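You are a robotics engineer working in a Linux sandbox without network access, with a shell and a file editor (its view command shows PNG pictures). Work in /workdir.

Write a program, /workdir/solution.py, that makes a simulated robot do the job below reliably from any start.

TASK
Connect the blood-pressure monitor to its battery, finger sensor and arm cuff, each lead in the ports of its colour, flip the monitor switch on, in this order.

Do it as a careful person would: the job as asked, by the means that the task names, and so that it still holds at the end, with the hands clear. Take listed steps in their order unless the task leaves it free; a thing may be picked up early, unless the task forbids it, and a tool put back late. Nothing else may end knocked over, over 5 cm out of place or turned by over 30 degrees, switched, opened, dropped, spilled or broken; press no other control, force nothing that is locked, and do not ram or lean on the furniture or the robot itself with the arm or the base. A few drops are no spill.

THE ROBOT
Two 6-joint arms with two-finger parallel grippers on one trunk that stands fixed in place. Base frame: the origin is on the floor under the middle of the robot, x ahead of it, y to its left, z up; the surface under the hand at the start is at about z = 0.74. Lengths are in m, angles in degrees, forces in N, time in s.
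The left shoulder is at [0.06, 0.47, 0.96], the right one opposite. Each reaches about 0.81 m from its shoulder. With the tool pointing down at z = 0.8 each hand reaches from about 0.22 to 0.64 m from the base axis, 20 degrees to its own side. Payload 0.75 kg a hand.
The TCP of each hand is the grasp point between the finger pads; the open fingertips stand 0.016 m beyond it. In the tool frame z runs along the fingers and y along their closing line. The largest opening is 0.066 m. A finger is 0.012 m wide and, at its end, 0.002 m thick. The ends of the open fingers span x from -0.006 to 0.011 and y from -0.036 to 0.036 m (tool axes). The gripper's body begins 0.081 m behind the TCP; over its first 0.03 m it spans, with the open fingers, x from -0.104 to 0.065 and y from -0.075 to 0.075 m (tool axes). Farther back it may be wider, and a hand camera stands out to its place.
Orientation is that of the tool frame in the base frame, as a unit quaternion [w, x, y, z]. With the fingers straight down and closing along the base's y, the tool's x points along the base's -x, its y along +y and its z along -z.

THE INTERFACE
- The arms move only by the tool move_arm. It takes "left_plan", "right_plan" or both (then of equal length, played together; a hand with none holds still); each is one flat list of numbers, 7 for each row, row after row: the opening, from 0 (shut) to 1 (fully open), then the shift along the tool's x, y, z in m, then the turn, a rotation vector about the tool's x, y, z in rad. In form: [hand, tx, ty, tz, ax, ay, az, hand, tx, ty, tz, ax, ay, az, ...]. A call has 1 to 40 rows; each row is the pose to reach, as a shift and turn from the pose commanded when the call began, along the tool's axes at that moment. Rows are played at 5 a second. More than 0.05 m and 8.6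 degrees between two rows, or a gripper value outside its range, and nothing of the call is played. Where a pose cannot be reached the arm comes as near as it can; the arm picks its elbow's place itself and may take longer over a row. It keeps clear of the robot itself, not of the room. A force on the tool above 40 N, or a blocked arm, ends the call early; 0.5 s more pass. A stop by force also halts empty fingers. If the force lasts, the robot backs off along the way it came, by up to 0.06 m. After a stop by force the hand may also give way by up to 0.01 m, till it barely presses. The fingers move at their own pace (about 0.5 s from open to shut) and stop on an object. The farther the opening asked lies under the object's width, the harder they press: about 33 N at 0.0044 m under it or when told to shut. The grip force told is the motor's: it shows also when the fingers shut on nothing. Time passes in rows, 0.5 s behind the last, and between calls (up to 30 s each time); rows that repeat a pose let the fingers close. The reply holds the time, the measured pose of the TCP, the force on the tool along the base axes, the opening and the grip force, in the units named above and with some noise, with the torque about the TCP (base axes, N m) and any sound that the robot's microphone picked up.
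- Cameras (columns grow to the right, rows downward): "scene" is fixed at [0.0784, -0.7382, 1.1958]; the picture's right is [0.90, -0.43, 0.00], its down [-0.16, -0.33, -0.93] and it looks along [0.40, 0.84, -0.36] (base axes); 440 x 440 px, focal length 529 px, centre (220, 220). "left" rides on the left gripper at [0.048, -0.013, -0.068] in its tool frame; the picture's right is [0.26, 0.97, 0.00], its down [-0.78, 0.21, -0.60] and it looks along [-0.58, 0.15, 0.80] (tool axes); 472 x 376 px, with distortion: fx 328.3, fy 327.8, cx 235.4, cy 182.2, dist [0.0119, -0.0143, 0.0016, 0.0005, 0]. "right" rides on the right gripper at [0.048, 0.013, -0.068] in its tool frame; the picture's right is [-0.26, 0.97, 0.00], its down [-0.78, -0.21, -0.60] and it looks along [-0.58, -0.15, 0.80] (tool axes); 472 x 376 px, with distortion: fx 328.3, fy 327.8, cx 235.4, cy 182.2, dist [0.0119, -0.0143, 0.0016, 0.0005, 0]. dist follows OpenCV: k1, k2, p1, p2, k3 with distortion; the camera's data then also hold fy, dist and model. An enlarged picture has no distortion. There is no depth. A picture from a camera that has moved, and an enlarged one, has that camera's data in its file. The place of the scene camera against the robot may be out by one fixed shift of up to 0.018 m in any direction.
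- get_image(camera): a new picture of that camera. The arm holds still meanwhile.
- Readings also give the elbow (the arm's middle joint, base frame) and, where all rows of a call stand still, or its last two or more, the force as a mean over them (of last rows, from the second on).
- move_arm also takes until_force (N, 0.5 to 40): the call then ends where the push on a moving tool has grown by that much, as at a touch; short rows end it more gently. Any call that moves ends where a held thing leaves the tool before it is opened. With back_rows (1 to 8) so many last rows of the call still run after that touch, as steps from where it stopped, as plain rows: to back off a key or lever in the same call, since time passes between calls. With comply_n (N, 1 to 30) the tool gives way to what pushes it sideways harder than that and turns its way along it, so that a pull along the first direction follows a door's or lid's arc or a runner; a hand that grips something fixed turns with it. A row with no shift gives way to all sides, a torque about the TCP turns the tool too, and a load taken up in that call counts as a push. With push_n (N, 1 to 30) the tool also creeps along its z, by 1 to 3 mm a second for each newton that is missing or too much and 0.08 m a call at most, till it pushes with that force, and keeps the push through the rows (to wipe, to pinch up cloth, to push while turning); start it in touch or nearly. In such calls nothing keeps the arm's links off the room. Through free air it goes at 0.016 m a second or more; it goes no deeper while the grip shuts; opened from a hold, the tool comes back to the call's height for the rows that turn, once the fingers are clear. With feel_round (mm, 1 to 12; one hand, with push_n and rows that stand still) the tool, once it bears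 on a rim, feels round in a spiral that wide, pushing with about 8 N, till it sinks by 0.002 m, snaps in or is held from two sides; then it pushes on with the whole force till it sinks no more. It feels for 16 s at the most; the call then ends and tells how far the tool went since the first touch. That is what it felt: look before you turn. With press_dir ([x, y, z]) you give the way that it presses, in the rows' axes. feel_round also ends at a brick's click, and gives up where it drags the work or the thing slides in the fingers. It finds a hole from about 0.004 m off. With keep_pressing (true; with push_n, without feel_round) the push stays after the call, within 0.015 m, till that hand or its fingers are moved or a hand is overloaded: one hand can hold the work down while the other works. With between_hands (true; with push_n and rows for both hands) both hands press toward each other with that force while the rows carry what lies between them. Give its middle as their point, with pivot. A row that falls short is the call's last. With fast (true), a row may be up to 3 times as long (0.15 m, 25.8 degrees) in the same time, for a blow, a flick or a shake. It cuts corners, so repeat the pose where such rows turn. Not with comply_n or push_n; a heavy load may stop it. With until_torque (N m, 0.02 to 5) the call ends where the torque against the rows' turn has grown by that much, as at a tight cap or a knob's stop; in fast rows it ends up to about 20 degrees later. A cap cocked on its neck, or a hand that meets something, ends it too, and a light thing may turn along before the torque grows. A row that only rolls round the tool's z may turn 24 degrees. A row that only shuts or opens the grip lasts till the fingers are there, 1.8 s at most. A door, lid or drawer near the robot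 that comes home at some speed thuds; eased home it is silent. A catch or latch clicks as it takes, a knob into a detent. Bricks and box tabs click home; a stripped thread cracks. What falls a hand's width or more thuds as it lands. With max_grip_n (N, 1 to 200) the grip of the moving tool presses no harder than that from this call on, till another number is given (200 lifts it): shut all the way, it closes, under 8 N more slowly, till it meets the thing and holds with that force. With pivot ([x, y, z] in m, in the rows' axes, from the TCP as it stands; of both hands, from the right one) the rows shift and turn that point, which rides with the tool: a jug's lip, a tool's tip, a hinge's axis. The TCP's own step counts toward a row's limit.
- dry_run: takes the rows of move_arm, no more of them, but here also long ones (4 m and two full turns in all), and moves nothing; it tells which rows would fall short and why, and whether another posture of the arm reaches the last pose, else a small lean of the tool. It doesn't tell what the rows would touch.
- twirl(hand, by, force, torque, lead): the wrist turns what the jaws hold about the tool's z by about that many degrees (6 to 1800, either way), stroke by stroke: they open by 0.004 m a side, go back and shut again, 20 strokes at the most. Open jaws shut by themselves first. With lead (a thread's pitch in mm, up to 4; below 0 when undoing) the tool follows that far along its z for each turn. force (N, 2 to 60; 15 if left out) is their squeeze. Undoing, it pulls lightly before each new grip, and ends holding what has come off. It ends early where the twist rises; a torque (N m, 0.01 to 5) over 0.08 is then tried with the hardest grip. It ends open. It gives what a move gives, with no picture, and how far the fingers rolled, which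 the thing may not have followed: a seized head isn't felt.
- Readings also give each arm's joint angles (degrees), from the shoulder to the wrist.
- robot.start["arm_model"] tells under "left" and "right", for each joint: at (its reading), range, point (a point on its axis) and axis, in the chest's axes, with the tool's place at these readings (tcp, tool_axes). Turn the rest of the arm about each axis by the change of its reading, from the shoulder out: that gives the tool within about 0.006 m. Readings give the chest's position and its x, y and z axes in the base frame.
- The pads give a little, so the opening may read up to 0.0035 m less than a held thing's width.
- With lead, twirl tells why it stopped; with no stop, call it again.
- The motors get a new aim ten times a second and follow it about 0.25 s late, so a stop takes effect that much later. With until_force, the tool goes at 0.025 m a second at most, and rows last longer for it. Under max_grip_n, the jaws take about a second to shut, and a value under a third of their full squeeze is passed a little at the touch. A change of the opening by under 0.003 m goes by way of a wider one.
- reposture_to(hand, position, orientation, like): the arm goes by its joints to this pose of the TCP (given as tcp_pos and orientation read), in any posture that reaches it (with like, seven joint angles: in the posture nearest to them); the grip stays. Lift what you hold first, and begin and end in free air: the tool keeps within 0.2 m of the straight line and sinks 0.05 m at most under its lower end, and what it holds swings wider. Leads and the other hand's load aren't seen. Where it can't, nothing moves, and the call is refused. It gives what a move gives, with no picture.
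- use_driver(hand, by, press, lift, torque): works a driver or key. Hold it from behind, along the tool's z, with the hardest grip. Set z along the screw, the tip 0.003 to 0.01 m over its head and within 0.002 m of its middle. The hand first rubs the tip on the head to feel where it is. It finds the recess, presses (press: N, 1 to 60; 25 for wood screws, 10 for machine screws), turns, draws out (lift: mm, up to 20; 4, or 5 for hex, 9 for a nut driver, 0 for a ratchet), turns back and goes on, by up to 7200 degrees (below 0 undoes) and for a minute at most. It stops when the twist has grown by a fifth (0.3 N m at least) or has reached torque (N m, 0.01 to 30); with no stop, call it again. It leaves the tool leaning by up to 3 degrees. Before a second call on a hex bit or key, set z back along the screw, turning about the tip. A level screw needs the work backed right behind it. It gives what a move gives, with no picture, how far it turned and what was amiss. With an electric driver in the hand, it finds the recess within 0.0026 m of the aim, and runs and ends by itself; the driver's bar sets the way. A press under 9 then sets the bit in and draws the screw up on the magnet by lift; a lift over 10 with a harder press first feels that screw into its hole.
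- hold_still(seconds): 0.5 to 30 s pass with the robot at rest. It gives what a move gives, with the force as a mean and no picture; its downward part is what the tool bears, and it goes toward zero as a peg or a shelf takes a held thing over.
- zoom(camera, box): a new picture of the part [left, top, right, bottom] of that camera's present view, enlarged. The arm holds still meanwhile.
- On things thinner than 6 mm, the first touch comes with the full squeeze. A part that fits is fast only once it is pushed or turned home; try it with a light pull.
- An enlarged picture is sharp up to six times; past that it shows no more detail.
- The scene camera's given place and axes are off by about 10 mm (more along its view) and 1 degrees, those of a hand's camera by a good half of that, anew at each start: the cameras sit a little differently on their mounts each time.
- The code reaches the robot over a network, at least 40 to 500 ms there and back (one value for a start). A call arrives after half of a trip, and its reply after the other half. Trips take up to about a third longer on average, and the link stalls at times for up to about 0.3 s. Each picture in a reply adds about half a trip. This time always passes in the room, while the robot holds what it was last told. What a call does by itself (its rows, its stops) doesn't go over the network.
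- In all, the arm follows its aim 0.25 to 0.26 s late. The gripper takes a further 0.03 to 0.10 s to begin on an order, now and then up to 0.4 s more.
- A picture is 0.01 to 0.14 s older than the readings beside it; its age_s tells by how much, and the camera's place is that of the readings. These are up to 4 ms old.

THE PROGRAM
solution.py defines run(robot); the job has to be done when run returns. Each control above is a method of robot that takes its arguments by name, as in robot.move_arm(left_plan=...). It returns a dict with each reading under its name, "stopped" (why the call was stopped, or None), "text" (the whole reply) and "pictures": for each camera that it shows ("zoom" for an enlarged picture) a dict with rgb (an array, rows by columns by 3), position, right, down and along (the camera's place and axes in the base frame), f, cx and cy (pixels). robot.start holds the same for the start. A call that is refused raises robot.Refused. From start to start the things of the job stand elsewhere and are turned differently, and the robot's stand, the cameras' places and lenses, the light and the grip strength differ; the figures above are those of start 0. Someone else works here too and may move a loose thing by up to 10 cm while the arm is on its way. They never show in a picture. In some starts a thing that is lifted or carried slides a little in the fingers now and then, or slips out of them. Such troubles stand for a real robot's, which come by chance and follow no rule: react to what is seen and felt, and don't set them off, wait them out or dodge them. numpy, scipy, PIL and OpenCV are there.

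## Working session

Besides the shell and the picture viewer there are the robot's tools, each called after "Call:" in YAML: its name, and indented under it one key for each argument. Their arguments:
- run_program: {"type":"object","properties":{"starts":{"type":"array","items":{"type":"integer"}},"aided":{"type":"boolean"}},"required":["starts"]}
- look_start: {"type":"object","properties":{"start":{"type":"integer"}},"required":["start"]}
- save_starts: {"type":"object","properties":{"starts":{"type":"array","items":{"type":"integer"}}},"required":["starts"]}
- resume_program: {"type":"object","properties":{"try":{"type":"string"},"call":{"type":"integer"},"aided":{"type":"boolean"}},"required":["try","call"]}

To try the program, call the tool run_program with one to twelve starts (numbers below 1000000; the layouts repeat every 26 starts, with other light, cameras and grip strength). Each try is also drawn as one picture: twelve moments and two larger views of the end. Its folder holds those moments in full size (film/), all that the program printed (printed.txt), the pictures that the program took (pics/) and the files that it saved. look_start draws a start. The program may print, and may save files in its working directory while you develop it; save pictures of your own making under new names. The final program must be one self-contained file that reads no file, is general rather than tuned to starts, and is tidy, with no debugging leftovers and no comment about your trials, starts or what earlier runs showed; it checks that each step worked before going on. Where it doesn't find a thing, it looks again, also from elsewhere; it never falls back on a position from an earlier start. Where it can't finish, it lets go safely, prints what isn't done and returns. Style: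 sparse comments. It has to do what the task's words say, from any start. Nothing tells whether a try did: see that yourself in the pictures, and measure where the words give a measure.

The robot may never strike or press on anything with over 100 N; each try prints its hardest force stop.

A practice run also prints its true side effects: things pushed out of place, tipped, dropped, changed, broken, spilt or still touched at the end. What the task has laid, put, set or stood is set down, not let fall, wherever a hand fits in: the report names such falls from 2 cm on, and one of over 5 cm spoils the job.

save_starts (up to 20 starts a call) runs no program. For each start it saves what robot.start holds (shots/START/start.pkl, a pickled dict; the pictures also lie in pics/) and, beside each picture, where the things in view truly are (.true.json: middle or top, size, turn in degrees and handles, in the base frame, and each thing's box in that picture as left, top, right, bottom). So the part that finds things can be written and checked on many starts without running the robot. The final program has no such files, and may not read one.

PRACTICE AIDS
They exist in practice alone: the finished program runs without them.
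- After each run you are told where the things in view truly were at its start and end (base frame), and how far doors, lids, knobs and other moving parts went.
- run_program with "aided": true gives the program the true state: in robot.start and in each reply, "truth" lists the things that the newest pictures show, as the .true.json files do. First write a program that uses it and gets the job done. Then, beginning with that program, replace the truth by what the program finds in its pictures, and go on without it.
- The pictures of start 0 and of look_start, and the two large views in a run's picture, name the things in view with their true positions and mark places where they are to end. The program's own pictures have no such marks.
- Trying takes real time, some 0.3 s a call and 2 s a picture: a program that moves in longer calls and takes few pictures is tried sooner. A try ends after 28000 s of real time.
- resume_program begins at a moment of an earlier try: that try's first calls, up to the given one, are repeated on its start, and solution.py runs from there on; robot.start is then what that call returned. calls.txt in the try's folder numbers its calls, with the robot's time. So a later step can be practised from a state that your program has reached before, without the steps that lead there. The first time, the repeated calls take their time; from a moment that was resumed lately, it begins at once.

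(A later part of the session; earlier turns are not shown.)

```bash
cd /workdir/dev; cat lib_motion.py
```

```text
import copy
import itertools

import numpy as np
import cv2
from scipy.ndimage import gaussian_filter1d, map_coordinates
from scipy.optimize import least_squares, nnls

TABLE = 0.74
UP = np.array([0.0, 0.0, 1.0])
MAX_GAP = 0.066


def unit(v):
    v = np.asarray(v, float)
    return v / np.linalg.norm(v, axis=-1, keepdims=True)


def rot(v):
    return cv2.Rodrigues(np.asarray(v, float))[0]


def rotvec(R):
    return cv2.Rodrigues(np.asarray(R, float))[0].ravel()


def orthonormal(M):
    u, _, v = np.linalg.svd(np.asarray(M, float))
    return u @ v


def heading(yaw):
    return np.array([np.cos(yaw), np.sin(yaw), 0.0])


def yaw_of(v):
    return float(np.arctan2(v[1], v[0]))


def wrap(a):
    return (a + np.pi) % (2 * np.pi) - np.pi


def attitude(yaw, tilt):
    """Tool axes with the fingers leaning from straight down toward the heading."""
    return rot(UP * yaw) @ rot([0, -tilt, 0]) @ np.diag([-1.0, 1.0, -1.0])


class Failed(Exception):
    pass


class Kinematics:
    USED = [0, 1, 3, 4, 5, 6]

    def __init__(self, start, side):
        m = start["arm_model"][side]
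        C, o = np.array(start["chest axes"], float).T, np.array(start["chest position"])
        self.at = np.radians(m["at"])[self.USED]
        self.limits = np.radians(m["range"])[self.USED]
        self.points = np.array(m["point"])[self.USED] @ C.T + o
        self.axes = unit(np.array(m["axis"])[self.USED] @ C.T)
        self.p0, self.R0 = C @ m["tcp"] + o, orthonormal(C @ np.array(m["tool_axes"]).T)

    def forward(self, q):
        R, t, axes, points = np.eye(3), np.zeros(3), [], []
        for a, p, d in zip(self.axes, self.points, q - self.at):
            axes.append(R @ a)
            points.append(R @ p + t)
            r = rot(a * d)
            t, R = t + R @ (p - r @ p), R @ r
        p, axes = R @ self.p0 + t, np.array(axes)
        return p, R @ self.R0, np.vstack([np.cross(axes, p - np.array(points)).T, axes.T])

    def inverse(self, p, R, q):
        q = np.array(q, float)
        for _ in range(30):
            a, B, J = self.forward(q)
            e = np.r_[p - a, 0.2 * rotvec(R @ B.T)]
            if np.linalg.norm(e) < 1e-5:
                break
            J[3:] *= 0.2
            d = np.linalg.solve(J.T @ J + 1e-5 * np.eye(6), J.T @ e)
            q = np.clip(q + d * min(1, 0.3 / np.abs(d).max()), *self.limits.T)
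        return q, np.linalg.norm(e)


class Arm:
    """One arm, driven so that each joint's friction dead band is taken up in advance."""
    BAND = np.radians([0.2, 1.05, 0.5, 0.35, 0.3, 0.45])
    STIFFNESS = np.array([165.0, 265.0, 300.0, 70.0, 150.0, 20.0])

    def __init__(self, robot, side):
        self.robot, self.side = robot, side
        self.kin = Kinematics(robot.start, side)
        self.opening = 1.0
        self.read(robot.start)
        self.qc = self.q.copy()
        self.lead_up, self.lead_down = self.BAND.copy(), -self.BAND

    def read(self, reply):
        s = self.side
        w, *v = unit(reply[s + "_orientation"])
        self.p = np.array(reply[s + "_tcp_pos"], float)
        self.R = rot(2 * np.arctan2(np.linalg.norm(v), w) * unit(v))
        self.q = self.kin.inverse(self.p, self.R, np.radians(reply[s + "_joint angles"])[Kinematics.USED])[0]
        self.force = np.array(reply[s + "_wrist_force"], float)
        self.gap = reply[s + "_finger_gap"]
        self.heard = " ".join(line for line in reply["text"].split("\n") if line.startswith("heard"))

    def lead(self, way):
        return (self.lead_up + self.lead_down) / 2 + (self.lead_up - self.lead_down) / 2 * way

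    def play(self, commands, **options):
        p0, R0, _ = self.kin.forward(self.qc)
        rows, last = [], self.qc
        for qc in commands:
            (a, A, _), (b, B, _) = self.kin.forward(last), self.kin.forward(qc)
            n = int(max(np.linalg.norm(b - a) / 0.045, np.linalg.norm(rotvec(A.T @ B)) / 0.14)) + 1
            for k in range(1, n + 1):
                p, R, _ = self.kin.forward(last + (qc - last) * k / n)
                rows.append([self.opening, *(R0.T @ (p - p0)), *rotvec(R0.T @ R)])
            last = qc
        reply = self.robot.move_arm(**{self.side + "_plan": np.ravel(rows).tolist()}, **options)
        self.read(reply)
        self.qc = last
        if "commanded pose is now the measured one" in reply["text"]:
            self.qc = self.q.copy()
        return reply

    def line(self, p, R, step, q=None):
        q = self.q if q is None else q
        p0, R0, _ = self.kin.forward(q)
        turn = rotvec(R0.T @ R)
        n = int(max(np.linalg.norm(p - p0) / step, np.linalg.norm(turn) / min(4 * step, 0.11))) + 1
        path = []
        for k in range(1, n + 1):
            q, miss = self.kin.inverse(p0 + (p - p0) * k / n, R0 @ rot(turn * k / n), q)
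            if miss > 1e-3 or abs(q[4]) < 0.06:
                return None
            path.append(q)
        return path

    def follow(self, path, learn=False, **options):
        for i in range(0, len(path), 24):
            before, part = self.q, path[i:i + 24]
            steps = np.diff([before] + part, axis=0)
            ways = np.clip(steps / np.radians(0.03), -1, 1)
            reply = self.play([q + self.lead(w) for q, w in zip(part, ways)], **options)
            if reply["stopped"]:
                return reply
        if learn:
            lag = self.qc - self.q
            self.lead_up += 0.7 * (ways[-1] >= 1) * (lag - self.lead_up)
            self.lead_down += 0.7 * (ways[-1] <= -1) * (lag - self.lead_down)
        return reply

    def move(self, p, R=None, step=0.03, touching=False):
        path = self.line(np.asarray(p, float), self.R if R is None else R, step)
        if path is None:
            raise Failed("pose out of reach")
        if self.follow(path, learn=step <= 0.01 and not touching)["stopped"] and not touching:
            raise Failed("stopped on the way")

    def settle(self, p, tol=0.0006, tries=6):
        """Fine positioning with the three big joints alone."""
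        for _ in range(tries):
            if np.linalg.norm(p - self.p) < tol:
                break
            J = self.kin.forward(self.q)[2][:3, :3]
            dq = np.linalg.solve(J, p - self.p)
            dq[np.abs(dq) * np.linalg.norm(J, axis=0) < tol / 2] = 0
            self.follow([self.q + np.r_[dq, 0, 0, 0]], learn=True)
        return np.linalg.norm(p - self.p)

    def creep(self, point, goal, axis, way, learn):
        """Bring a point of the tool toward a goal with the three big joints, none of which turns back."""
        weight = 4 * np.eye(3) - 3 * np.outer(axis, axis)
        q = self.q.copy()
        for _ in range(3):
            p, R, J = self.kin.forward(q)
            J = J[:3, :3] + np.cross(J[3:, :3].T, R @ point).T
            wanted = goal - p - R @ point + J @ (q - self.q)[:3]
            q[:3] = self.q[:3] + way[:3] * nnls(weight @ J * way[:3], weight @ wanted)[0]
        qc = np.r_[(q + self.lead(way))[:3], self.qc[3:]]
        reply = self.play([self.qc + (qc - self.qc) * k for k in (0.4, 0.8, 1)])
        error = learn * np.r_[(q - self.q)[:3], 0, 0, 0]
        self.lead_up += error * (way > 0)
        self.lead_down += error * (way < 0)
        return reply

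    def lean(self, p, R, way, force):
        """Step to a pose and bear on with a force, which the soft joints would otherwise deflect."""
        q = self.kin.inverse(p, R, self.q)[0]
        qc = q + self.lead(way) + self.kin.forward(q)[2][:3].T @ force / self.STIFFNESS
        return self.play([(self.qc + qc) / 2, qc])

    def relax(self):
        return self.play([(self.qc + self.q + self.lead(0)) / 2, self.q + self.lead(0)])

    def reposture(self, q):
        p, R, _ = self.kin.forward(q)
        turn = rotvec(R)
        half = np.linalg.norm(turn) / 2
        self.read(self.robot.reposture_to(hand=self.side, position=p.tolist(), like=np.degrees(np.insert(q, 2, 0)).tolist(),
                                          orientation=[np.cos(half), *(np.sin(half) * unit(turn))]))
        self.qc = self.kin.inverse(p, R, self.q)[0]

    def grip(self, gap, **options):
        self.opening = float(np.clip(gap / MAX_GAP, 0, 1))
        return self.play([self.qc] * 3, **options)


class View:
    def __init__(self, d):
        self.rgb = np.asarray(d["rgb"])
        self.p = np.array(d["position"], float)
        self.R = orthonormal(np.array([d["right"], d["down"], d["along"]]).T)
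        self.K = np.array([[d["f"], 0, d["cx"]], [0, d.get("fy", d["f"]), d["cy"]], [0, 0, 1.0]])
        self.dist = np.array(d.get("dist", np.zeros(5)), float)
        self.f = d["f"]
        self.white = self.hand = self.load = None

    def moved(self, R, shift):
        view = copy.copy(self)
        view.p, view.R = R @ self.p + shift, R @ self.R
        return view

    def finger_mask(self, sides=(-1, 1)):
        mask = np.zeros(self.rgb.shape[:2], np.uint8)
        p, R, gap = self.hand
        for side in sides:
            c = finger_corners(gap, side)
            far = [c[1] + 4.5 * (c[0] - c[1]), c[3] + 4.2 * (c[4] - c[3]), c[2] + [0.0143, side * 0.0065, -0.068],
                   [-0.02, side * (gap / 2 + 0.035), -0.06]]
            C = (p + np.vstack([c, far]) @ R.T - self.p) @ self.R
            uv = C[:, :2] / C[:, 2:] * self.f + self.K[:2, 2]
            cv2.fillConvexPoly(mask, cv2.convexHull(np.round(uv).astype(np.int32)), 1)
        if self.load is not None:
            cv2.fillConvexPoly(mask, cv2.convexHull(np.round(self.pixels(self.load)).astype(np.int32)), 1)
        return cv2.dilate(mask, np.ones((7, 7), np.uint8)).astype(np.float32)

    def pixels(self, P):
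        C = (np.asarray(P, float).reshape(-1, 3) - self.p) @ self.R
        return cv2.projectPoints(C, np.zeros(3), np.zeros(3), self.K, self.dist)[0].reshape(-1, 2)

    def rays(self, uv):
        n = cv2.undistortPoints(np.asarray(uv, float).reshape(-1, 1, 2), self.K, self.dist).reshape(-1, 2)
        return np.c_[n, np.ones(len(n))] @ self.R.T

    def on_level(self, uv, z):
        d = self.rays(uv)
        return self.p + d * ((z - self.p[2]) / np.minimum(d[:, 2], -1e-3))[:, None]
```

```bash
cd /workdir/dev; cat lib_vision.py
```

```text
def sample(image, uv):
    return map_coordinates(image, [uv[..., 1], uv[..., 0]], order=1, mode="nearest")


def inside(view, uv, margin=3):
    h, w = view.rgb.shape[:2]
    return (uv[..., 0] > margin) & (uv[..., 0] < w - 1 - margin) & (uv[..., 1] > margin) & (uv[..., 1] < h - 1 - margin)


def falling_edges(image, uv, normals, span):
    """Where the image falls most steeply along each normal, and how steeply."""
    s = np.arange(-span, span + 0.01, 0.25)
    profiles = sample(image, uv[:, None] + normals[:, None] * s[None, :, None])
    slope = -4 * gaussian_filter1d(profiles, 3, axis=1, order=1, mode="nearest")
    best = (slope * (1 - 0.4 * (s / span) ** 2)).argmax(1)
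    return uv + normals * s[best][:, None], slope[np.arange(len(uv)), best]


def outward(view, points, tangents, away):
    uv = view.pixels(points)
    t = unit(view.pixels(points + 1e-4 * tangents) - uv)
    n = np.c_[t[:, 1], -t[:, 0]]
    return uv, n * np.sign(((view.pixels(points + 1e-4 * away) - uv) * n).sum(1))[:, None]


def seek(view, image, outline, centre, reach):
    """The ray to an outline's middle, after shifting the outline to where it fits the picture best."""
    scale = view.f / np.linalg.norm(centre - view.p)
    uv, normals = outward(view, *outline)
    r = np.arange(-reach, reach + 1e-4, 0.0006)
    shifts = np.stack(np.meshgrid(r, r), -1).reshape(-1, 1, 2)
    within, beyond = (uv + scale * (shifts + d * normals) for d in (-0.0009, 0.0009))
    hidden = view.finger_mask()
    seen = inside(view, beyond) & (sample(hidden, beyond) < 0.5) & (sample(hidden, within) < 0.5)
    step = np.tanh((sample(image, within) - sample(image, beyond)) / 0.3)
    best = ((step * seen).sum(1) / (seen.sum(1) + 0.2 * len(uv))).argmax()
    return unit(view.rays(view.pixels(centre) + scale * shifts[best])[0])


def finger_corners(gap, side):
    """Outline of a fingertip in the tool frame: outer edge, tip, inner edge."""
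    c = np.array([[11.9, 8.2, 0.4], [8.8, 1.75, 15.4], [8.6, 0.0, 15.4], [-1.0, -0.1, 15.1], [-8.2, 1.9, -4.9]]) * 1e-3
    c[:, 1] = side * (c[:, 1] + gap / 2)
    return c


def finger_outline(gap):
    points, tangents, away = [], [], []
    for side in (-1, 1):
        c = finger_corners(gap, side)
        for a, b in ((c[0], c[1]), (c[2], c[3]), (c[3], c[4])):
            p = a + (b - a) * np.linspace(0.12, 0.88, 10)[:, None]
            points.append(p)
            tangents.append(np.tile(unit(b - a), (10, 1)))
            away.append(p - (c[0] + c[4]) / 2)
    return np.vstack(points), np.vstack(tangents), np.vstack(away)


def fit_mount(view, gap):
    """The camera's true place on the gripper, from the fingertips in a view given in the tool frame."""
    grey = cv2.GaussianBlur(view.rgb.astype(np.float32).mean(2), (0, 0), 1.0)
    points, tangents, away = finger_outline(gap)
    _, normals = outward(view, points, tangents, away)
    r = np.arange(-0.021, 0.022, 0.0015)
    shifts = np.stack(np.meshgrid(r, r, r), -1).reshape(-1, 3)
    C = (points[::2] - shifts[:, None] - view.p) @ view.R
    uv = C[..., :2] / C[..., 2:] * view.f + view.K[:2, 2]
    log = np.log(grey + 10)
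    contrast = np.clip(sample(log, uv + 4 * normals[::2]) - sample(log, uv - 4 * normals[::2]), -0.7, 0.7)
    x = np.r_[shifts[contrast.mean(1).argmax()], 0, 0, 0]

    def placed(x):
        return view.moved(rot(x[3:]), x[:3])

    for span in (8, 4, 3):
        uv, normals = outward(placed(x), points, tangents, away)
        edges, steep = falling_edges(-grey, uv, normals, span)
        ok = steep > 0.4 * np.median(steep)
        fit = least_squares(lambda x: np.r_[((placed(x).pixels(points) - edges) * normals).sum(1) * ok / 0.3,
                                            x[:3] / 0.007, x[3:] / 0.007], x, loss="soft_l1", x_scale=1e-3)
        x = fit.x
    return placed(x), float(np.mean(ok & (np.abs(fit.fun[:len(ok)]) < 2)))


PLUGS = {"black": (0.007, 0.00275, 0.0095), "blue": (0.0065, 0.00175, 0.014), "orange": (0.0075, 0.0032, 0.030)}
HALF_BODY, SLEEVE = 0.013, 0.012


def tint(view, colour):
    """About 1 on the colour, about 0 on the bare table."""
    rgb = cv2.GaussianBlur(view.rgb.astype(np.float32), (0, 0), 0.7) / view.white
    r, g, b = rgb[..., 0], rgb[..., 1], rgb[..., 2]
    if colour == "blue":
        return (b - r) / (b + r + 0.15) / 0.6
    if colour == "orange":
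        return (r - b) / (b + r + 0.15) / 0.7
    top = rgb.max(2)
    small = cv2.resize(top, None, fx=0.125, fy=0.125, interpolation=cv2.INTER_AREA)
    size = int(view.f / 200) * 2 + 5
    level = cv2.morphologyEx(small, cv2.MORPH_CLOSE, np.ones((size, size), np.uint8))
    level = cv2.resize(cv2.blur(level, (3, 3)), top.shape[::-1])
    return (1 - top / np.maximum(level, 0.4)) / 0.7 - np.clip(2 * (top - rgb.min(2)) / (top + 0.2) - 0.5, 0, 1)


def across(axis):
    side = unit(np.cross(UP, axis))
    return side, np.cross(axis, side)


def plug_outline(view, colour, centre, axis):
    """Points on the silhouette of a plug's body, with tangents and outward directions."""
    radius = PLUGS[colour][0]
    eye = view.p - centre
    along = eye @ axis
    toward = unit(eye - along * axis)
    side = np.cross(axis, toward)
    graze = np.arccos(min(radius / np.linalg.norm(eye - along * axis), 0.99))
    points, tangents, away = [], [], []
    for sign in (-1, 1):
        out = np.cos(graze) * toward + sign * np.sin(graze) * side
        for s in np.linspace(-0.85, 0.85, 10) * HALF_BODY:
            points.append(centre + s * axis + radius * out)
            tangents.append(axis)
            away.append(out)
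    for end in (-1, 1):
        faces_eye = end * along > HALF_BODY
        arc = np.linspace(graze + 0.1, 2 * np.pi - graze - 0.1, 14) if faces_eye else np.linspace(-graze + 0.1, graze - 0.1, 14)
        for a in arc:
            out = np.cos(a) * toward + np.sin(a) * side
            if faces_eye and abs(np.sin(a)) * radius < (0.0045 if end < 0 else PLUGS[colour][1] + 0.0005):
                continue
            points.append(centre + end * HALF_BODY * axis + radius * out)
            tangents.append(np.cross(axis, out))
            away.append(end * axis)
    return np.array(points), np.array(tangents), np.array(away)


def fit_plug(view, colour, centre, axis, spans=(0.004, 0.002, 0.001, 0.001), slack=0.02, pitch_slack=0.05):
    """Refine a plug's middle and axis on the edges of its body; also gives the share of edges that fit."""
    image = tint(view, colour)
    hidden = view.finger_mask()
    centre0, axis0 = centre, axis
    for span in spans:
        scale = view.f / np.linalg.norm(centre - view.p)
        points, tangents, away = plug_outline(view, colour, centre, axis)
        uv, normals = outward(view, points, tangents, away)
        edges, steep = falling_edges(image, uv, normals, max(span * scale, 2))
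        seen = inside(view, uv) & (sample(hidden, uv) < 0.5)
        ok = seen & (steep > 0.05) & (sample(image, edges - normals * max(2, 0.001 * scale)) > 0.55)
        if ok.sum() < 8:
            return centre, axis, 0.0
        turns, local = np.array(across(axis)), points - centre

        def misfit(x):
            R = rot(x[3:] @ turns)
            off = ((view.pixels(centre + x[:3] + local @ R.T) - edges) * normals).sum(1)[ok]
            return np.r_[off / max(0.0001 * scale, 0.3), (centre + x[:3] - centre0) / slack,
                         ((R @ axis)[2] - axis0[2]) / pitch_slack, x[4] / 0.3]

        fit = least_squares(misfit, np.zeros(5), loss="soft_l1", x_scale=[1e-3] * 3 + [0.05] * 2, max_nfev=15)
        centre, axis = centre + fit.x[:3], rot(fit.x[3:] @ turns) @ axis
    return centre, axis, float((np.abs(fit.fun[:ok.sum()]) < 2.5).sum() / max(seen.sum(), 0.6 * len(seen)))


def refind_plug(view, colour, centre, axis, reach):
    ray = seek(view, tint(view, colour), plug_outline(view, colour, centre, axis), centre, reach)
    return fit_plug(view, colour, view.p + ray * np.linalg.norm(centre - view.p), axis, (0.002, 0.002, 0.001, 0.001))


def plug_template(colour):
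    """Spots (along, sideways) round a lying plug, and the weight of its colour at each."""
    radius, _, pin = PLUGS[colour]
    body = [(s, t, 1 / 15) for s in np.linspace(-0.009, 0.009, 5) for t in (-0.004, 0, 0.004)]
    tail = [(s, 0, 0.12) for s in (-0.018, -0.023, -0.028, -0.033)]
    flank = [(s, t * (radius + 0.005), -0.1) for s in np.linspace(-0.012, 0.012, 4) for t in (-1, 1)]
    neck = [(s, t * 0.008, -0.08) for s in (-0.024, 0.022) for t in (-1, 1)]
    nose = [(s, 0, -0.12) for s in (0.024, 0.028, 0.032, 0.036)]
    return np.array(body + tail + flank + neck + nose)


def find_plugs(view, colour, about=None):
    """Plugs lying on the table in a whole picture: (score, middle, axis), best first."""
    radius = PLUGS[colour][0]
    image = np.clip(tint(view, colour) * 2 - 0.5, 0, 1) * (1 - view.finger_mask())
    thick = cv2.distanceTransform((image > 0.5).astype(np.uint8), cv2.DIST_L2, 5)
    v, u = np.nonzero(thick > 3)
    if not len(u):
        return []
    spots = view.on_level(np.c_[u, v], TABLE + radius)
    size = thick[v, u] * ((spots - view.p) @ view.R[:, 2]) / view.f / radius
    spots = spots[(size > 0.6) & (size < 1.6) & (spots[:, 0] > 0.16) & (spots[:, 0] < 0.56) & (np.abs(spots[:, 1] - 0.02) < 0.41)]
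    spots = np.unique(np.round(spots / 0.0015), axis=0) * 0.0015
    if not len(spots):
        return []
    template = plug_template(colour)
    yaws = np.radians(np.arange(0, 360, 7.5)) if about is None else about + np.radians(np.arange(-30, 31, 5))
    scores = []
    for yaw in yaws:
        offsets = template[:, :1] * heading(yaw) + template[:, 1:2] * heading(yaw + np.pi / 2)
        uv = view.pixels(spots[:, None] + offsets).reshape(len(spots), -1, 2)
        scores.append(sample(image, uv) @ template[:, 2])
    scores, found, tried, taken = np.array(scores), [], [], []
    for i in np.argsort(-scores.max(0)):
        score = float(scores[:, i].max())
        if score < 1.0 or len(tried) > 7:
            break
        if any(np.linalg.norm(spots[i] - c) < 0.012 for c in tried):
            continue
        tried.append(spots[i])
        centre, axis, share = fit_plug(view, colour, spots[i], heading(yaws[scores[:, i].argmax()]))
        if score + share > 2.05 and all(np.linalg.norm(spots[i] - s) > 0.028 for s in taken):
            taken.append(spots[i])
            found.append((score + share, centre, axis))
    return sorted(found, key=lambda f: -f[0])


RING = 0.014


def ring_tint(view, colour):
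    if colour != "black":
        return tint(view, colour)
    return -np.log(cv2.GaussianBlur(view.rgb.astype(np.float32).max(2), (0, 0), 0.8) + 8)


def circle(centre, normal, radius, count=90):
    a = np.arange(count) * 2 * np.pi / count
    side, top = across(normal)
    out = np.cos(a)[:, None] * side + np.sin(a)[:, None] * top
    return centre + radius * out, np.cross(normal, out), out


def fit_ring(view, colour, centre, normal, spans=(0.004, 0.002, 0.001), turn_slack=0.3, slack=0.05, depth_slack=0.05):
    """Refine a port's middle and inward direction on the rim of its coloured ring."""
    image, hidden = ring_tint(view, colour), view.finger_mask()
    centre0, normal0 = centre, normal
    for span in spans:
        scale = view.f / np.linalg.norm(centre - view.p)
        points, tangents, away = circle(centre, normal, RING)
        uv, normals = outward(view, points, tangents, away)
        edges, steep = falling_edges(image, uv, normals, max(span * scale, 2))
        ok = inside(view, uv) & (sample(hidden, uv) < 0.5) & (steep > 0.02)
        if ok.sum() < 15:
            return centre, normal, 0.0
        rays, turns = view.rays(edges[ok]), np.array(across(normal))

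        def misfit(x):
            c, n = centre + x[:3], rot(x[3:] @ turns) @ normal
            hits = view.p + rays * ((c - view.p) @ n / (rays @ n))[:, None]
            off = np.linalg.norm(hits - c, axis=1) - RING
            return np.r_[off / max(0.00005, 0.25 / scale), (c - centre0) / slack, (c - centre0) @ normal0 / depth_slack,
                         turns @ (n - normal0) / [turn_slack, min(turn_slack, 0.05)]]

        fit = least_squares(misfit, np.zeros(5), loss="soft_l1" if span > 0.001 else "cauchy",
                            x_scale=[1e-3] * 3 + [0.05] * 2, max_nfev=25)
        centre, normal = centre + fit.x[:3], rot(fit.x[3:] @ turns) @ normal
    return centre, normal, float((np.abs(fit.fun[:ok.sum()]) < 2.5).sum() / len(ok))


def find_rings(view, colour, near, normal, reach):
    """Ports of a colour within reach of a guess, on an upright face: (share of rim seen, middle, inward)."""
    side, top = across(normal)
    a, b = np.meshgrid(np.arange(-reach - 0.025, reach + 0.025, 0.001), np.arange(-0.09, 0.09, 0.001))
    wall = near + a[..., None] * side + b[..., None] * top
    uv = view.pixels(wall).reshape(*a.shape, 2)
    seen = (inside(view, uv, 0) & (sample(view.finger_mask(), uv) < 0.5)).astype(np.float32)
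    flat = sample(ring_tint(view, colour), uv).astype(np.float32)
    x, y = np.meshgrid(np.arange(-26, 27), np.arange(-26, 27))
    d, peaks = np.hypot(x, y), []

    def mean(kernel):
        kernel = kernel.astype(np.float32) / kernel.sum()
        share = cv2.filter2D(seen, -1, kernel, borderType=cv2.BORDER_CONSTANT)
        return np.where(share > 0.45, cv2.filter2D(flat * seen, -1, kernel, borderType=cv2.BORDER_CONSTANT)
                        / np.maximum(share, 0.1), np.nan)

    sectors = [np.abs(wrap(np.arctan2(y, x) - k * np.pi / 3)) < np.pi / 6 for k in range(6)]
    for r in (11, 12.5, 14, 16, 18):
        steps = np.array([mean(s & (d > 0.55 * r) & (d < 0.9 * r)) - mean(s & (d > 1.1 * r) & (d < 1.35 * r))
                          for s in sectors])
        known = np.isfinite(steps).sum(0)
        score = np.nansum(np.clip(steps, -0.4, 0.4), 0) / np.maximum(known, 5)
        for i, j in zip(*np.nonzero((score > 0.15) & (score == cv2.dilate(score, np.ones((15, 15)))))):
            peaks.append((score[i, j], view.p + (wall[i, j] - view.p) * RING / (r * 0.001)))
    found, tried = [], []
    for _, guess in sorted(peaks, key=lambda p: -p[0]):
        if len(tried) > 7 or any(np.linalg.norm(unit(guess - view.p) - t) < 0.015 for t in tried):
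            continue
        tried.append(unit(guess - view.p))
        centre, inward, share = fit_ring(view, colour, guess, normal, turn_slack=0.15)
        rim = view.pixels(circle(centre, inward, 1.25 * RING)[0])
        around = np.median([sample(view.rgb[..., k].astype(np.float32), rim) for k in range(3)], axis=1) / view.white
        plain = np.ptp(around) < 0.3 * around.max() and abs(centre[2] - near[2]) < 0.035
        if share > 0.5 and plain and all(np.linalg.norm(centre - c) > 0.03 for _, c, _ in found):
            found.append((share - 3 * abs(centre[2] - near[2]), centre, inward))
    return sorted(found, key=lambda f: -f[0])


def refind_ring(view, colour, centre, normal, reach, **slacks):
    ray = seek(view, ring_tint(view, colour), circle(centre, normal, RING, 60), centre, reach)
    return fit_ring(view, colour, view.p + ray * ((centre - view.p) @ normal) / (ray @ normal), normal, **slacks)


def held_axis(tilt):
    """In the tool frame, the axis of a level plug held with the tool at this tilt."""
    return np.array([-np.cos(tilt), 0.0, np.sin(tilt)])


def rims(colour, centre, tilt):
    """Points round the rear and the front rim of a held plug's body, and their outward directions."""
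    a, axis, side = np.arange(60) * np.pi / 30, held_axis(tilt), np.array([0.0, 1.0, 0.0])
    out = np.tile(np.cos(a)[:, None] * side + np.sin(a)[:, None] * np.cross(axis, side), (2, 1))
    return centre + (HALF_BODY - 0.0003) * np.repeat([-1, 1], len(a))[:, None] * axis + PLUGS[colour][0] * out, out


def fit_held(view, colour, centre, tilt):
    """Refine a plug between the fingers, in the tool frame; also gives the share of each rim that fits."""
    p, R, _ = view.hand
    image, hidden = ring_tint(view, colour), view.finger_mask()
    view = view.moved(R.T, -R.T @ p)
    sight, scale = unit((centre - view.p) * [1, 0, 1]), view.f / np.linalg.norm(centre - view.p)
    x, end = np.r_[centre, tilt], np.repeat([-1, 1], 60)
    for span in (0.0012, 0.0008, 0.0005):
        points, out = rims(colour, x[:3], x[3])
        uv, normals = outward(view, points, np.cross(held_axis(x[3]), out), out)
        edges, steep = falling_edges(image, uv, normals, span * scale)
        shown = (end * (unit(view.p - points) * out).sum(1) > 0) & inside(view, uv) & (sample(hidden, uv) < 0.5)
        ok = shown & (steep > 0.015) & (np.linalg.norm(edges - uv, axis=1) < 0.95 * span * scale)

        def misfit(x):
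            off = ((view.pixels(rims(colour, x[:3], x[3])[0]) - edges) * normals).sum(1) * ok
            return np.r_[off / (0.0001 * scale), (x[:3] - centre) / 0.0005, (x[3] - tilt) / 0.02]

        def placed(u):
            return np.r_[centre + u[0] * np.cross(sight, [0, 1, 0]) + [0, u[1], 0], tilt + u[2]]

        start = [(x[:3] - centre) @ np.cross(sight, [0, 1, 0]), x[1] - centre[1], x[3] - tilt]
        fit = least_squares(lambda u: misfit(placed(u)), start, loss="cauchy", x_scale=[1e-3, 1e-3, 0.05], max_nfev=20)
        x = placed(fit.x)
    good = ok & (np.abs(fit.fun[:len(ok)]) < 2.5)
    return x[:3], x[3], good.reshape(2, -1).sum(1) / np.maximum(shown.reshape(2, -1).sum(1), 6)


ROCKER = np.array([0.0107, 0.016, 0.0036])


def find_rocker(view, height, yaw):
    """The green rocker: the middle of its top, its axes, and how far along it the "I" lies."""
    rgb = cv2.GaussianBlur(view.rgb.astype(np.float32), (0, 0), 0.7) / view.white
    green = (rgb[..., 1] - rgb[..., [0, 2]].max(2)) / (rgb[..., 1] + 0.1) > 0.2
    outlines, tree = cv2.findContours(green.astype(np.uint8), cv2.RETR_CCOMP, cv2.CHAIN_APPROX_NONE)
    if not outlines:
        return None
    k = int(np.argmax([cv2.contourArea(c) for c in outlines]))
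    uv = outlines[k][:, 0].astype(float)
    if len(uv) < 50 or not inside(view, uv).all():
        return None
    a = np.arange(36) * np.pi / 18
    ways = np.c_[np.cos(a), np.sin(a)]
    corners = np.array([[i, j, m] for i in (-1, 1) for j in (-1, 1) for m in (-1, 1)]) * (ROCKER - 0.0008)

    def axes(x):
        return rot(UP * x[3]) @ rot([x[4], x[5], 0])

    def misfit(x):
        extent = (view.pixels(x[:3] + corners @ axes(x).T) @ ways.T).max(0)
        off = (extent - (uv @ ways.T).max(0) - 0.5) * np.linalg.norm(x[:3] - view.p) / view.f + 0.0008
        return np.r_[off, 0.002 * x[5]]

    fit = least_squares(misfit, np.r_[view.on_level(uv.mean(0)[None], height)[0], yaw, 0, 0], x_scale=[1e-3] * 3 + [0.05] * 3)
    if np.std(fit.fun) > 0.0005:
        return None
    R = axes(fit.x)
    top = fit.x[:3] + ROCKER[2] * R[:, 2]
    marks = sorted((c[:, 0] for c, t in zip(outlines, tree[0]) if t[3] == k), key=len)[-2:]
    marks = [(view.on_level(m, top[2]) - top) @ R[:, 1] for m in marks]
    return top, R, min(marks, key=np.ptp).mean() if len(marks) == 2 else None
```

```bash
cd /workdir/dev; cat lib_hand.py; cat rec.py
```

```text
class Hand(Arm):
    """An arm with its camera; views come in the base frame as the joint readings give it."""

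    def __init__(self, robot, side):
        super().__init__(robot, side)
        self.sign = 1 if side == "left" else -1
        self.nominal = self.mount = View(robot.start["pictures"][side]).moved(self.R.T, -self.R.T @ self.p)
        self.white = np.full(3, 128.0)
        self.high = self.kin.inverse([0.29, 0.24 * self.sign, 0.97], attitude(0, 0), self.q)[0]
        self.low = self.kin.inverse([0.28, 0.27 * self.sign, 0.85], attitude(-0.7 * self.sign, 0.95),
                                    np.r_[self.high[0], 0.7, 1.6, 0, -0.6, 0])[0]

    def rise(self, y=None):
        """Take up the lookout, fingers down."""
        if self.q[4] < 0:
            self.move(*self.kin.forward(self.low)[:2])
            self.reposture(self.high)
        p, R, _ = self.kin.forward(self.high)
        p[1] = p[1] if y is None else y
        if np.linalg.norm(p - self.p) > 0.02 or self.opening < 1:
            self.opening = 1.0
            self.move(p, R)

    def stoop(self):
        """Take up the posture for work near the table, with the wrist bent upward."""
        if self.q[4] > 0:
            self.rise()
            self.reposture(self.low)

    def reaches(self, p, R):
        path = self.line(p, R, 0.03, self.low)
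        return path is not None and path[-1][1] < 1.1 and path[-1][2] > 0.9

    def placed(self, picture):
        view = View(picture)
        R = view.R @ self.nominal.R.T
        p = view.p - R @ self.nominal.p
        view.p, view.R = p + R @ self.mount.p, R @ self.mount.R
        view.hand, view.white = (p, R, self.gap + 0.0015 * (self.opening < 0.01)), self.white
        return view

    def look(self):
        return self.placed(self.robot.get_image(camera=self.side)["pictures"][self.side])

    def look_at(self, point, width):
        whole = self.mount.moved(self.R, self.p)
        h, w = whole.rgb.shape[:2]
        size = np.array([1, h / w]) * np.clip(width * whole.f / np.linalg.norm(point - whole.p), w / 5.5, w)
        corner = np.clip(whole.pixels(point)[0] - size / 2, 0, [w, h] - size)
        box = np.round(np.r_[corner, corner + size]).astype(int).tolist()
        return self.placed(self.robot.zoom(camera=self.side, box=box)["pictures"]["zoom"])

    def calibrate(self):
        view = self.look()
        self.white = np.median(view.rgb[:120, 140:330].reshape(-1, 3), axis=0) + 1
        view.p, view.R = self.nominal.p, self.nominal.R
        self.mount, share = fit_mount(view, self.gap)
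        return share > 0.75

# ---- dev only ----
import pickle, glob, traceback
REPLAY = HOOK = None
def last(cls):
    import gc
    return [o for o in gc.get_objects() if isinstance(o, cls)]
def _pack(r):
    r = dict(r); r['pictures'] = {k: dict(v, rgb=cv2.imencode('.png', np.asarray(v['rgb']))[1]) for k, v in r.get('pictures', {}).items()}
    return r
def _unpack(r):
    r = dict(r); r['pictures'] = {k: dict(v, rgb=cv2.imdecode(v['rgb'], 1)) for k, v in r.get('pictures', {}).items()}
    return r
class Rec:
    def __init__(s, robot, old=None, n=0):
        s.robot, s.old, s.n, s.log, s.Refused = robot, old, n, [], getattr(robot, 'Refused', RuntimeError)
        s.start = _unpack(old['start']) if old else robot.start
        s.truth = s.start.get('truth')
    def __getattr__(s, name):
        def call(**kw):
            i = len(s.log)
            if i < s.n:
                nm, _, r = s.old['log'][i]
                if nm != name: raise SystemExit(f'replay differs at {i+1}: {nm} / {name}')
                if isinstance(r, str): s.log.append((name, kw, r)); raise s.Refused(r)
                r = _unpack(r)
            else:
                global HOOK
                if HOOK:
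                    import sys
                    h, HOOK = HOOK, None
                    f, names = sys._getframe(), {}
                    while f: names = {**f.f_locals, **names}; names.update({type(v).__name__: v for v in f.f_locals.values()}); f = f.f_back
                    h(names); raise RuntimeError('hook done')
                if s.robot is None: raise SystemExit('end of record')
                try: r = getattr(s.robot, name)(**kw)
                except s.Refused as e: s.log.append((name, kw, str(e))); raise
            s.log.append((name, kw, _pack(r)))
            if r.get('pictures') and r.get('truth'): s.truth = r['truth']
            return r
        return call
_run = run
def run(robot):
    global REC
    np.set_printoptions(precision=1, suppress=True, linewidth=200)
    old, n = None, 0
    if REPLAY:
        old, n = pickle.load(open(glob.glob(f'/workdir/runs/{REPLAY[0]}*/rec.pkl')[0], 'rb')), REPLAY[1]
    REC = Rec(robot, old, n)
    try: _run(REC)
    except Exception: print(traceback.format_exc()[-900:] if 'hook done' not in traceback.format_exc() else '')
    finally:
        if robot is not None: pickle.dump(dict(start=_pack(REC.start), log=REC.log), open('rec.pkl', 'wb'))
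NOTES = []
def note(*a): NOTES.append(f'{len(REC.log):3d} ' + ' '.join(str(x) for x in a))
_run2 = run
def run(robot):
    try: _run2(robot)
    finally:
        if robot is not None:
            open('notes.txt', 'w').write('\n'.join(NOTES) + '\n')
            print('\n'.join(l for l in NOTES if any(k in l for k in ('FAILED', 'taken', 'FEEL'))))
```

```bash
cd /workdir/dev; cat main.py
```

```text
TILT = np.radians(45)
LEADS = {"black": "battery", "blue": "finger sensor", "orange": "arm cuff"}
LOOKOUTS = (0.26, 0.08, -0.08, -0.26)
PORT_HEIGHT = TABLE + 0.045


def facing(axis, tilt=TILT):
    """Tool axes for a plug that points along the axis."""
    return rot(UP * yaw_of(axis)) @ rot([0, -np.arcsin(axis[2]), 0]) @ attitude(0, tilt)


def level(axis):
    return heading(yaw_of(axis))


def grasp_point(colour, centre, axis):
    return centre - 0.0045 * axis + (0.018 - PLUGS[colour][0]) * across(axis)[1]


class Port:
    def __init__(self, colour, centre):
        self.colour, self.centre, self.axis, self.taken = colour, centre, heading(0), False

    def measure(self, hand):
        """Close looks with the open hand."""
        centre, axis = self.centre, level(self.axis)
        for back in (0.10, 0.08, 0.08):
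            hand.move(centre - back * axis + 0.06 * UP, facing(axis))
            found = find_rings(hand.look(), self.colour, centre, axis, 0.05)
            if not found:
                break
            _, guess, inward = max(found, key=lambda f: f[0] - 3 * np.linalg.norm(f[1] - centre))
            place, inward, share = refind_ring(hand.look_at(guess, 0.06), self.colour, guess, level(inward), 0.003,
                                               spans=(0.004, 0.003, 0.002, 0.001))
            note('port', place * 1e3, inward * 57.3, round(share, 2))  #D
            if share < 0.7 or inward[0] < 0.75 or abs(inward[2]) > 0.17:
                break
            if np.linalg.norm(place - centre) < 0.035 and inward @ axis > np.cos(0.15):
                self.centre, self.axis = place, inward
                return
            centre, axis = place, level(inward)
        raise Failed("port not seen")

    def track(self, view, reach, depth_slack):
        centre, _, share = refind_ring(view, self.colour, self.centre, self.axis, reach, spans=(0.002, 0.001, 0.001),
                                       turn_slack=0.002, depth_slack=depth_slack)
        note('track', (centre - self.centre) * 1e3, round(share, 2))  #D
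        if share < 0.14 or abs((centre - self.centre) @ self.axis) > 0.015:
            raise Failed("port lost from sight")
        self.centre = centre


class Plug:
    """A plug in a hand; its middle and tilt are in the tool frame."""

    def __init__(self, hand, colour, centre, axis):
        self.hand, self.colour = hand, colour
        self.radius, _, self.pin = PLUGS[colour]
        self.centre, axis = hand.R.T @ (centre - hand.p) * [1, 0, 1], hand.R.T @ axis
        self.tilt = np.arctan2(axis[2], -axis[0])
        self.trail = [(hand.p, hand.R)]

    def tip(self):
        return self.centre + (HALF_BODY + self.pin) * held_axis(self.tilt)

    def held(self):
        return self.hand.gap > 2 * self.radius - 0.004

    def look(self, first=False):
        """A picture past the plug, after making sure that it still sits as it was gripped."""
        hand = self.hand
        if not self.held() or hand.gap > 2 * self.radius + 0.0005:
            raise Failed("plug not gripped cleanly")
        view = hand.look_at(hand.p + hand.R @ self.centre + 0.005 * UP, 0.06)
        centre, tilt, shares = fit_held(view, self.colour, self.centre, self.tilt)
        slid = np.linalg.norm(centre - self.centre - HALF_BODY * (held_axis(tilt) - held_axis(self.tilt)))
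        note('held', centre * 1e3, round(np.degrees(tilt), 1), (shares * 100).astype(int), round(slid * 1e3, 2))  #D
        if shares[0] < 0.3 or slid > (0.0012 if first else 0.0006):
            raise Failed("plug slid in the fingers")
        if first:
            self.centre, self.tilt = centre, tilt
        p, R, _ = view.hand
        view.load = p + rims(self.colour, self.centre, self.tilt)[0] @ R.T
        return view

    def offset(self, port):
        """How deep the pin's tip is in the port, and how far it is off its axis."""
        off = self.hand.p + self.hand.R @ self.tip() - port.centre
        return off @ port.axis, off - (off @ port.axis) * port.axis

    def carry(self, p, R=None):
        self.hand.move(p, R, step=0.015)
        self.trail.append((self.hand.p, self.hand.R))

    def line_up(self, port):
        """Stand off the port with the wrist already set for the entry; gives each joint's way in."""
        hand, R = self.hand, facing(port.axis, self.tilt)
        path = hand.line(port.centre + 0.003 * port.axis - R @ self.tip(), R, 0.02)
        if path is None:
            raise Failed("port out of reach")
        q = path[-1]
        way = np.sign(np.linalg.solve(hand.kin.forward(q)[2], np.r_[port.axis, 0, 0, 0]))
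        for _ in range(4):
            p, R, J = hand.kin.forward(q)
            q[:3] += np.linalg.solve(J[:3, :3], port.centre - 0.05 * port.axis - p - R @ self.tip())
        hand.move(*hand.kin.forward(q)[:2], step=0.01)
        return way

    def enter(self, port, way):
        """Close in on the hole by eye, then feed the pin in; true once it is past the rim."""
        hand = self.hand
        port.track(self.look(), 0.016, 0.003)
        for back, reach, slack in ((0.03, 0.01, 0.002), (0.016, 0.005, 0.00002), (0.009, 0, 0), (0.005, 0.004, 0.00002)):
            hand.creep(self.tip(), port.centre - back * port.axis, port.axis, way, 0.8 if back > 0.01 else 0.5)
            if reach:
                port.track(self.look(), reach, slack)
            note('aim', round(self.offset(port)[0] * 1e3, 1), self.offset(port)[1] * 1e3)  #D
        depth, aside = self.offset(port)
        if np.linalg.norm(aside) > 0.003:
            return False
        for goal in np.arange(max(depth + 0.0015, -0.003), 0.0061, 0.0015):
            hand.creep(self.tip(), port.centre + goal * port.axis + 0.0003 * UP, port.axis, way, 0)
            depth, aside = self.offset(port)
            note('  feed', round(goal * 1e3, 1), round(depth * 1e3, 1), aside * 1e3, hand.force, hand.heard)  #D
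            if depth > 0.004 or goal - depth > 0.0025:
                break
        if depth < 0.003 and "snap" not in hand.heard:
            r = hand.play([hand.qc] * 3, push_n=7, feel_round=3, press_dir=held_axis(self.tilt).tolist())
            depth, aside = self.offset(port)
            note('  FEEL', round(depth * 1e3, 1), aside * 1e3, hand.heard, r['stopped'][:90], r['time_s'])  #D
        return depth > 0.002

    def seat(self, port, way):
        """Press along the pin's axis, harder wherever it stalls, till it snaps home."""
        hand, R = self.hand, self.hand.R
        depth, step, force = self.offset(port)[0], 0.002, 2.0
        for _ in range(40):
            if "snap" in hand.heard:
                return True
            if force > 22 or depth > self.pin + 0.007:
                break
            reply = hand.lean(hand.p + step * port.axis, R, way, force * port.axis)
            gain, depth = self.offset(port)[0] - depth, self.offset(port)[0]
            note('  push', round(force), round(step * 1e3, 1), round(depth * 1e3, 1), self.offset(port)[1] * 1e3, hand.force, hand.heard, 'STOP' if reply['stopped'] else '')  #D
            force += 3 * (gain < 0.001)
            step = np.clip(gain + 0.0005, 0.001, 0.003)
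        return False

    def insert(self, port):
        hand = self.hand
        for _ in range(3):
            way = self.line_up(port)
            try:
                if self.enter(port, way) and self.seat(port, way):
                    port.taken = True
                    return
            finally:
                hand.relax()
                if not port.taken:
                    hand.move(hand.p - (max(self.offset(port)[0], -0.02) + 0.03) * port.axis, step=0.004, touching=True)
        raise Failed("plug would not go home")

    def put_back(self):
        if self.held():
            for p, R in self.trail[:0:-1]:
                self.hand.move(p, R, step=0.015, touching=True)
            self.set_down(*self.trail[0])

    def set_down(self, p, R):
        self.hand.move(p - 0.002 * UP, R, step=0.005, touching=True)
        self.hand.relax()


def let_go(hand):
    hand.grip(0.028)
    hand.move(hand.p - 0.025 * level(hand.R[:, 2]) + 0.045 * UP, step=0.012, touching=True)


def pick(hand, colour, centre, axis, side):
    """Find the plug again from close by and shut the fingers on it."""
    hand.opening = 1.0
    hand.move(centre - 0.07 * axis + 0.07 * UP, facing(axis))
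    found = [f for f in find_plugs(hand.look(), colour, yaw_of(axis))
             if np.linalg.norm(f[1] - centre) < 0.09 and f[1][2] < TABLE + 0.03][:2]
    note('plugs', *[(round(f[0], 2), (f[1] * 1e3).astype(int).tolist(), int(np.degrees(yaw_of(f[2])))) for f in found])  #D
    if not found:
        raise Failed("plug not seen")
    _, centre, axis = max(found, key=lambda f: side * f[1][1] if side else -np.linalg.norm(f[1] - centre))
    centre, axis, share = refind_plug(hand.look_at(centre, 0.06), colour, centre, axis, 0.004)
    for k in range(5):
        note('plug', hand.R.T @ (centre - hand.p) * 1e3, hand.R.T @ axis * 57.3, round(share, 2))  #D
        if share < 0.35:
            raise Failed("plug not clear")
        goal = grasp_point(colour, centre, axis)
        if k == 4 or k > 1 and np.linalg.norm(goal - hand.p) < 0.002:
            break
        hand.opening = (0.03 if k else 0.042) / MAX_GAP
        if k == 0:
            hand.move(goal + 0.02 * UP - 0.01 * axis, facing(level(axis)), 0.01)
        elif k == 1:
            hand.move(goal + 0.002 * UP, facing(axis), 0.005)
        if k:
            hand.settle(goal, 0.001, 2)
        centre, axis, share = refind_plug(hand.look_at(centre, 0.065), colour, centre, axis, 0.007 if k else 0.014)
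    plug = Plug(hand, colour, centre, axis)
    note('lying', plug.centre * 1e3, round(np.degrees(plug.tilt), 1))  #D
    hand.grip(0)
    return plug


class Job:
    def __init__(self, robot):
        self.hands = [Hand(robot, "left"), Hand(robot, "right")]
        self.ports = {colour: [] for colour in LEADS}
        self.near = {}

    def lookout(self, y):
        hand, other = self.hands if y > 0 else self.hands[::-1]
        other.rise()
        hand.rise(y - 0.04 * hand.sign)
        return hand.look()

    def prepare(self):
        for hand in self.hands[::-1]:
            hand.rise()
        for hand in self.hands:
            hand.calibrate()
        self.survey(LEADS)

    def survey(self, colours):
        views = [self.lookout(y) for y in LOOKOUTS]
        for colour in colours:
            rings = [f for y, view in zip(LOOKOUTS, views)
                     for f in find_rings(view, colour, np.array([0.52, y, PORT_HEIGHT]), heading(0), 0.13)]
            note(colour, *[(round(f[0], 2), (f[1] * 1e3).astype(int).tolist()) for f in rings])  #D
            ports = [p for p in self.ports[colour] if p.taken]
            for _, centre, _ in sorted(rings, key=lambda f: -f[0]):
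                if all(abs(centre[1] - p.centre[1]) > 0.06 for p in ports):
                    ports.append(Port(colour, centre))
            self.ports[colour] = sorted(ports[:2], key=lambda p: -p.centre[1])
            plugs = max((self.lying(view, colour) for view in views), key=lambda found: sum(f[0] for f in found))
            self.near[colour] = np.mean([f[1][1] for f in plugs]) if plugs else 0.0

    def lying(self, view, colour):
        taken = [unit(p.centre - HALF_BODY * p.axis - view.p) for p in self.ports[colour] if p.taken]
        return [(score, np.r_[c[:2], TABLE + 0.007], level(a)) for score, c, a in find_plugs(view, colour)
                if c[2] < TABLE + 0.035 and all(np.linalg.norm(unit(c - view.p) - t) > 0.08 for t in taken)][:2 - len(taken)]

    def loose_plugs(self, colour):
        for y in [np.clip(self.near[colour], -0.3, 0.3), *LOOKOUTS]:
            view = self.lookout(y)
            found = self.lying(view, colour)
            note('loose', round(y, 2), *[(round(s, 2), (c * 1e3).astype(int).tolist(), int(np.degrees(yaw_of(a)))) for s, c, a in found])  #D
            if found:
                return view, sorted((f[1:] for f in found), key=lambda f: -f[0][1])
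        raise Failed("plug not found")

    def take(self, hand):
        self.hands[hand.sign > 0].rise()
        hand.stoop()

    def free_spot(self, view, colour, centre, axis, hands):
        """The nearest clear place, and a heading, at which all these hands can grip a plug."""
        clutter = np.maximum.reduce([tint(view, c) > 0.4 for c in LEADS if c != colour]).astype(np.float32)
        patch = np.array([[x, y, 0] for x in np.arange(-0.04, 0.041, 0.004) for y in np.arange(-0.028, 0.029, 0.004)])
        others = [c for _, c, _ in find_plugs(view, colour) if np.linalg.norm((c - centre)[:2]) > 0.02]
        spots = [np.array([x, y, centre[2]]) for x in np.arange(0.33, 0.44, 0.02) for y in np.arange(-0.3, 0.31, 0.01)]
        costs = [np.linalg.norm(s - centre) + 2 * sample(clutter, view.pixels(s + patch)).mean()
                 + sum(np.linalg.norm((s - c)[:2]) < 0.05 for c in others) for s in spots]
        for i in np.argsort(costs)[:150]:
            for yaw in np.radians([0, 15, -15, 30, -30]):
                if all(h.reaches(spots[i] + [0.015, -0.015 * h.sign, 0.01], attitude(yaw, TILT)) for h in hands):
                    return spots[i], heading(yaw)
        raise Failed("no place for the plug")

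    def hand_over(self, view, colour, centre, axis, side, wanted):
        """Lay a plug where the wanted hand can get at it."""
        hand = self.hands[wanted.sign > 0]
        if not hand.reaches(grasp_point(colour, centre, axis), facing(axis)):
            raise Failed("plug out of reach")
        spot, way = self.free_spot(view, colour, centre, axis, self.hands)
        note('hand over', spot * 1e3, way)  #D
        self.take(hand)
        plug = pick(hand, colour, centre, axis, side)
        try:
            goal, R = hand.p + spot - centre, rot(UP * wrap(yaw_of(way) - yaw_of(hand.R[:, 2]))) @ hand.R
            plug.carry(hand.p + 0.02 * UP)
            plug.carry(goal + 0.02 * UP, R)
            plug.set_down(goal, R)
        except Failed:
            plug.put_back()
            raise
        finally:
            let_go(hand)
        self.near[colour] = spot[1]

    def connect_end(self, colour):
        ports = [p for p in self.ports[colour] if not p.taken]
        view, plugs = self.loose_plugs(colour)
        side = 0
        if len(plugs) == 2 == len(ports):
            k = int(np.linalg.norm(ports[1].centre - plugs[1][0]) < np.linalg.norm(ports[0].centre - plugs[0][0]))
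            if (ports[k].centre[1] - plugs[1 - k][0][1]) * (1 - 2 * k) < 0:
                k = 1 - k
            side, port, (centre, axis) = 1 - 2 * k, ports[k], plugs[k]
            self.near[colour] = plugs[1 - k][0][1]
        else:
            centre, axis = plugs[0]
            port = min(ports, key=lambda p: np.linalg.norm(p.centre - centre))
        hand = self.hands[int(port.centre[1] < {"black": -0.03, "blue": 0.06, "orange": -0.03}[colour])]
        if not hand.reaches(grasp_point(colour, centre, axis), facing(axis)):
            return self.hand_over(view, colour, centre, axis, side, hand)
        self.take(hand)
        port.measure(hand)
        plug = pick(hand, colour, centre, axis, side)
        try:
            plug.carry(hand.p + 0.033 * UP)
            plug.look(first=True)
            if abs(hand.p[1] - port.centre[1]) > 0.07:
                lane = min(p.centre[0] for ports in self.ports.values() for p in ports) - 0.115
                if hand.p[0] > lane:
                    plug.carry([lane, *hand.p[1:]])
                plug.carry([hand.p[0], port.centre[1], hand.p[2]], facing(port.axis))
            plug.insert(port)
        except Failed:
            plug.put_back()
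            raise
        finally:
            let_go(hand)

    def connect(self, colour):
        for _ in range(5):
            if sum(p.taken for p in self.ports[colour]) == 2:
                return True
            note('==', colour, 'call', len(REC.log))  #D
            try:
                if len(self.ports[colour]) < 2:
                    raise Failed("port not found")
                self.connect_end(colour)
            except Failed as error:
                note('FAILED', colour, error)  #D
                if "port" in str(error):
                    self.survey([colour])
        return sum(p.taken for p in self.ports[colour]) == 2

    def switch_on(self):
        trio = min(itertools.product(*self.ports.values()), key=lambda t: np.ptp([p.centre[1] for p in t]))
        axis = level(sum(p.axis for p in trio))
        guess = np.mean([p.centre for p in trio], axis=0) + 0.04 * axis + 0.13 * UP
        for hand in self.hands:
            hand.rise()
        hand = self.hands[int(guess[1] < 0.12)]
        for aside in (-0.05, 0.05, -0.12):
            target = guess + aside * across(axis)[0]
            way = level(target - hand.kin.points[0])
            hand.move(target - 0.12 * way + 0.10 * UP, attitude(yaw_of(way), 0.55))
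            found = find_rocker(hand.look(), guess[2], yaw_of(axis))
            if found:
                break
        else:
            raise Failed("switch not found")
        top, R, _ = found
        way = level(top - hand.kin.points[0])
        pose, finger = attitude(yaw_of(way), TILT), np.array([0.0087, 0, 0.0154])

        def observe():
            found = find_rocker(hand.look_at(top, 0.075), top[2], yaw_of(R[:, 0]))
            note('rocker', found and (found[0] * 1e3, found[1][2] * 57.3, found[2]))  #D
            if not found or found[2] is None:
                raise Failed("switch not clear")
            return found

        for attempt in range(3):
            hand.opening = 1.0
            hand.move(top - 0.035 * way + 0.05 * UP, pose, 0.015)
            top, R, mark = observe()
            if R[2, 1] * mark < 0:
                return True
            spot = top + np.sign(mark) * 0.0105 * R[:, 1]
            hand.opening = 0.0
            hand.move(spot + 0.012 * UP - pose @ finger, pose, 0.008)
            hand.settle(spot + 0.008 * UP - pose @ finger, 0.001, 2)
            hand.look_at(top, 0.075)  #D
            for down in np.arange(-0.004, 0.025, 0.004):
                hand.move(spot - down * UP - pose @ finger, pose, 0.004, touching=True)
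                note('  press', down, (hand.p + hand.R @ finger - spot) * 1e3, hand.force, hand.heard)  #D
                if hand.heard:
                    break
            hand.move(hand.p + 0.025 * UP, pose, 0.012)
        return False


def run(robot):
    job = Job(robot)
    job.prepare()
    for colour in LEADS:
        job.connect(colour)
    job.lookout(0.0)  #D
    note('taken', [p.taken for c in LEADS for p in job.ports[c]])  #D
    note('taken switch', job.switch_on())  #D
    for hand in job.hands:
        hand.rise()
```

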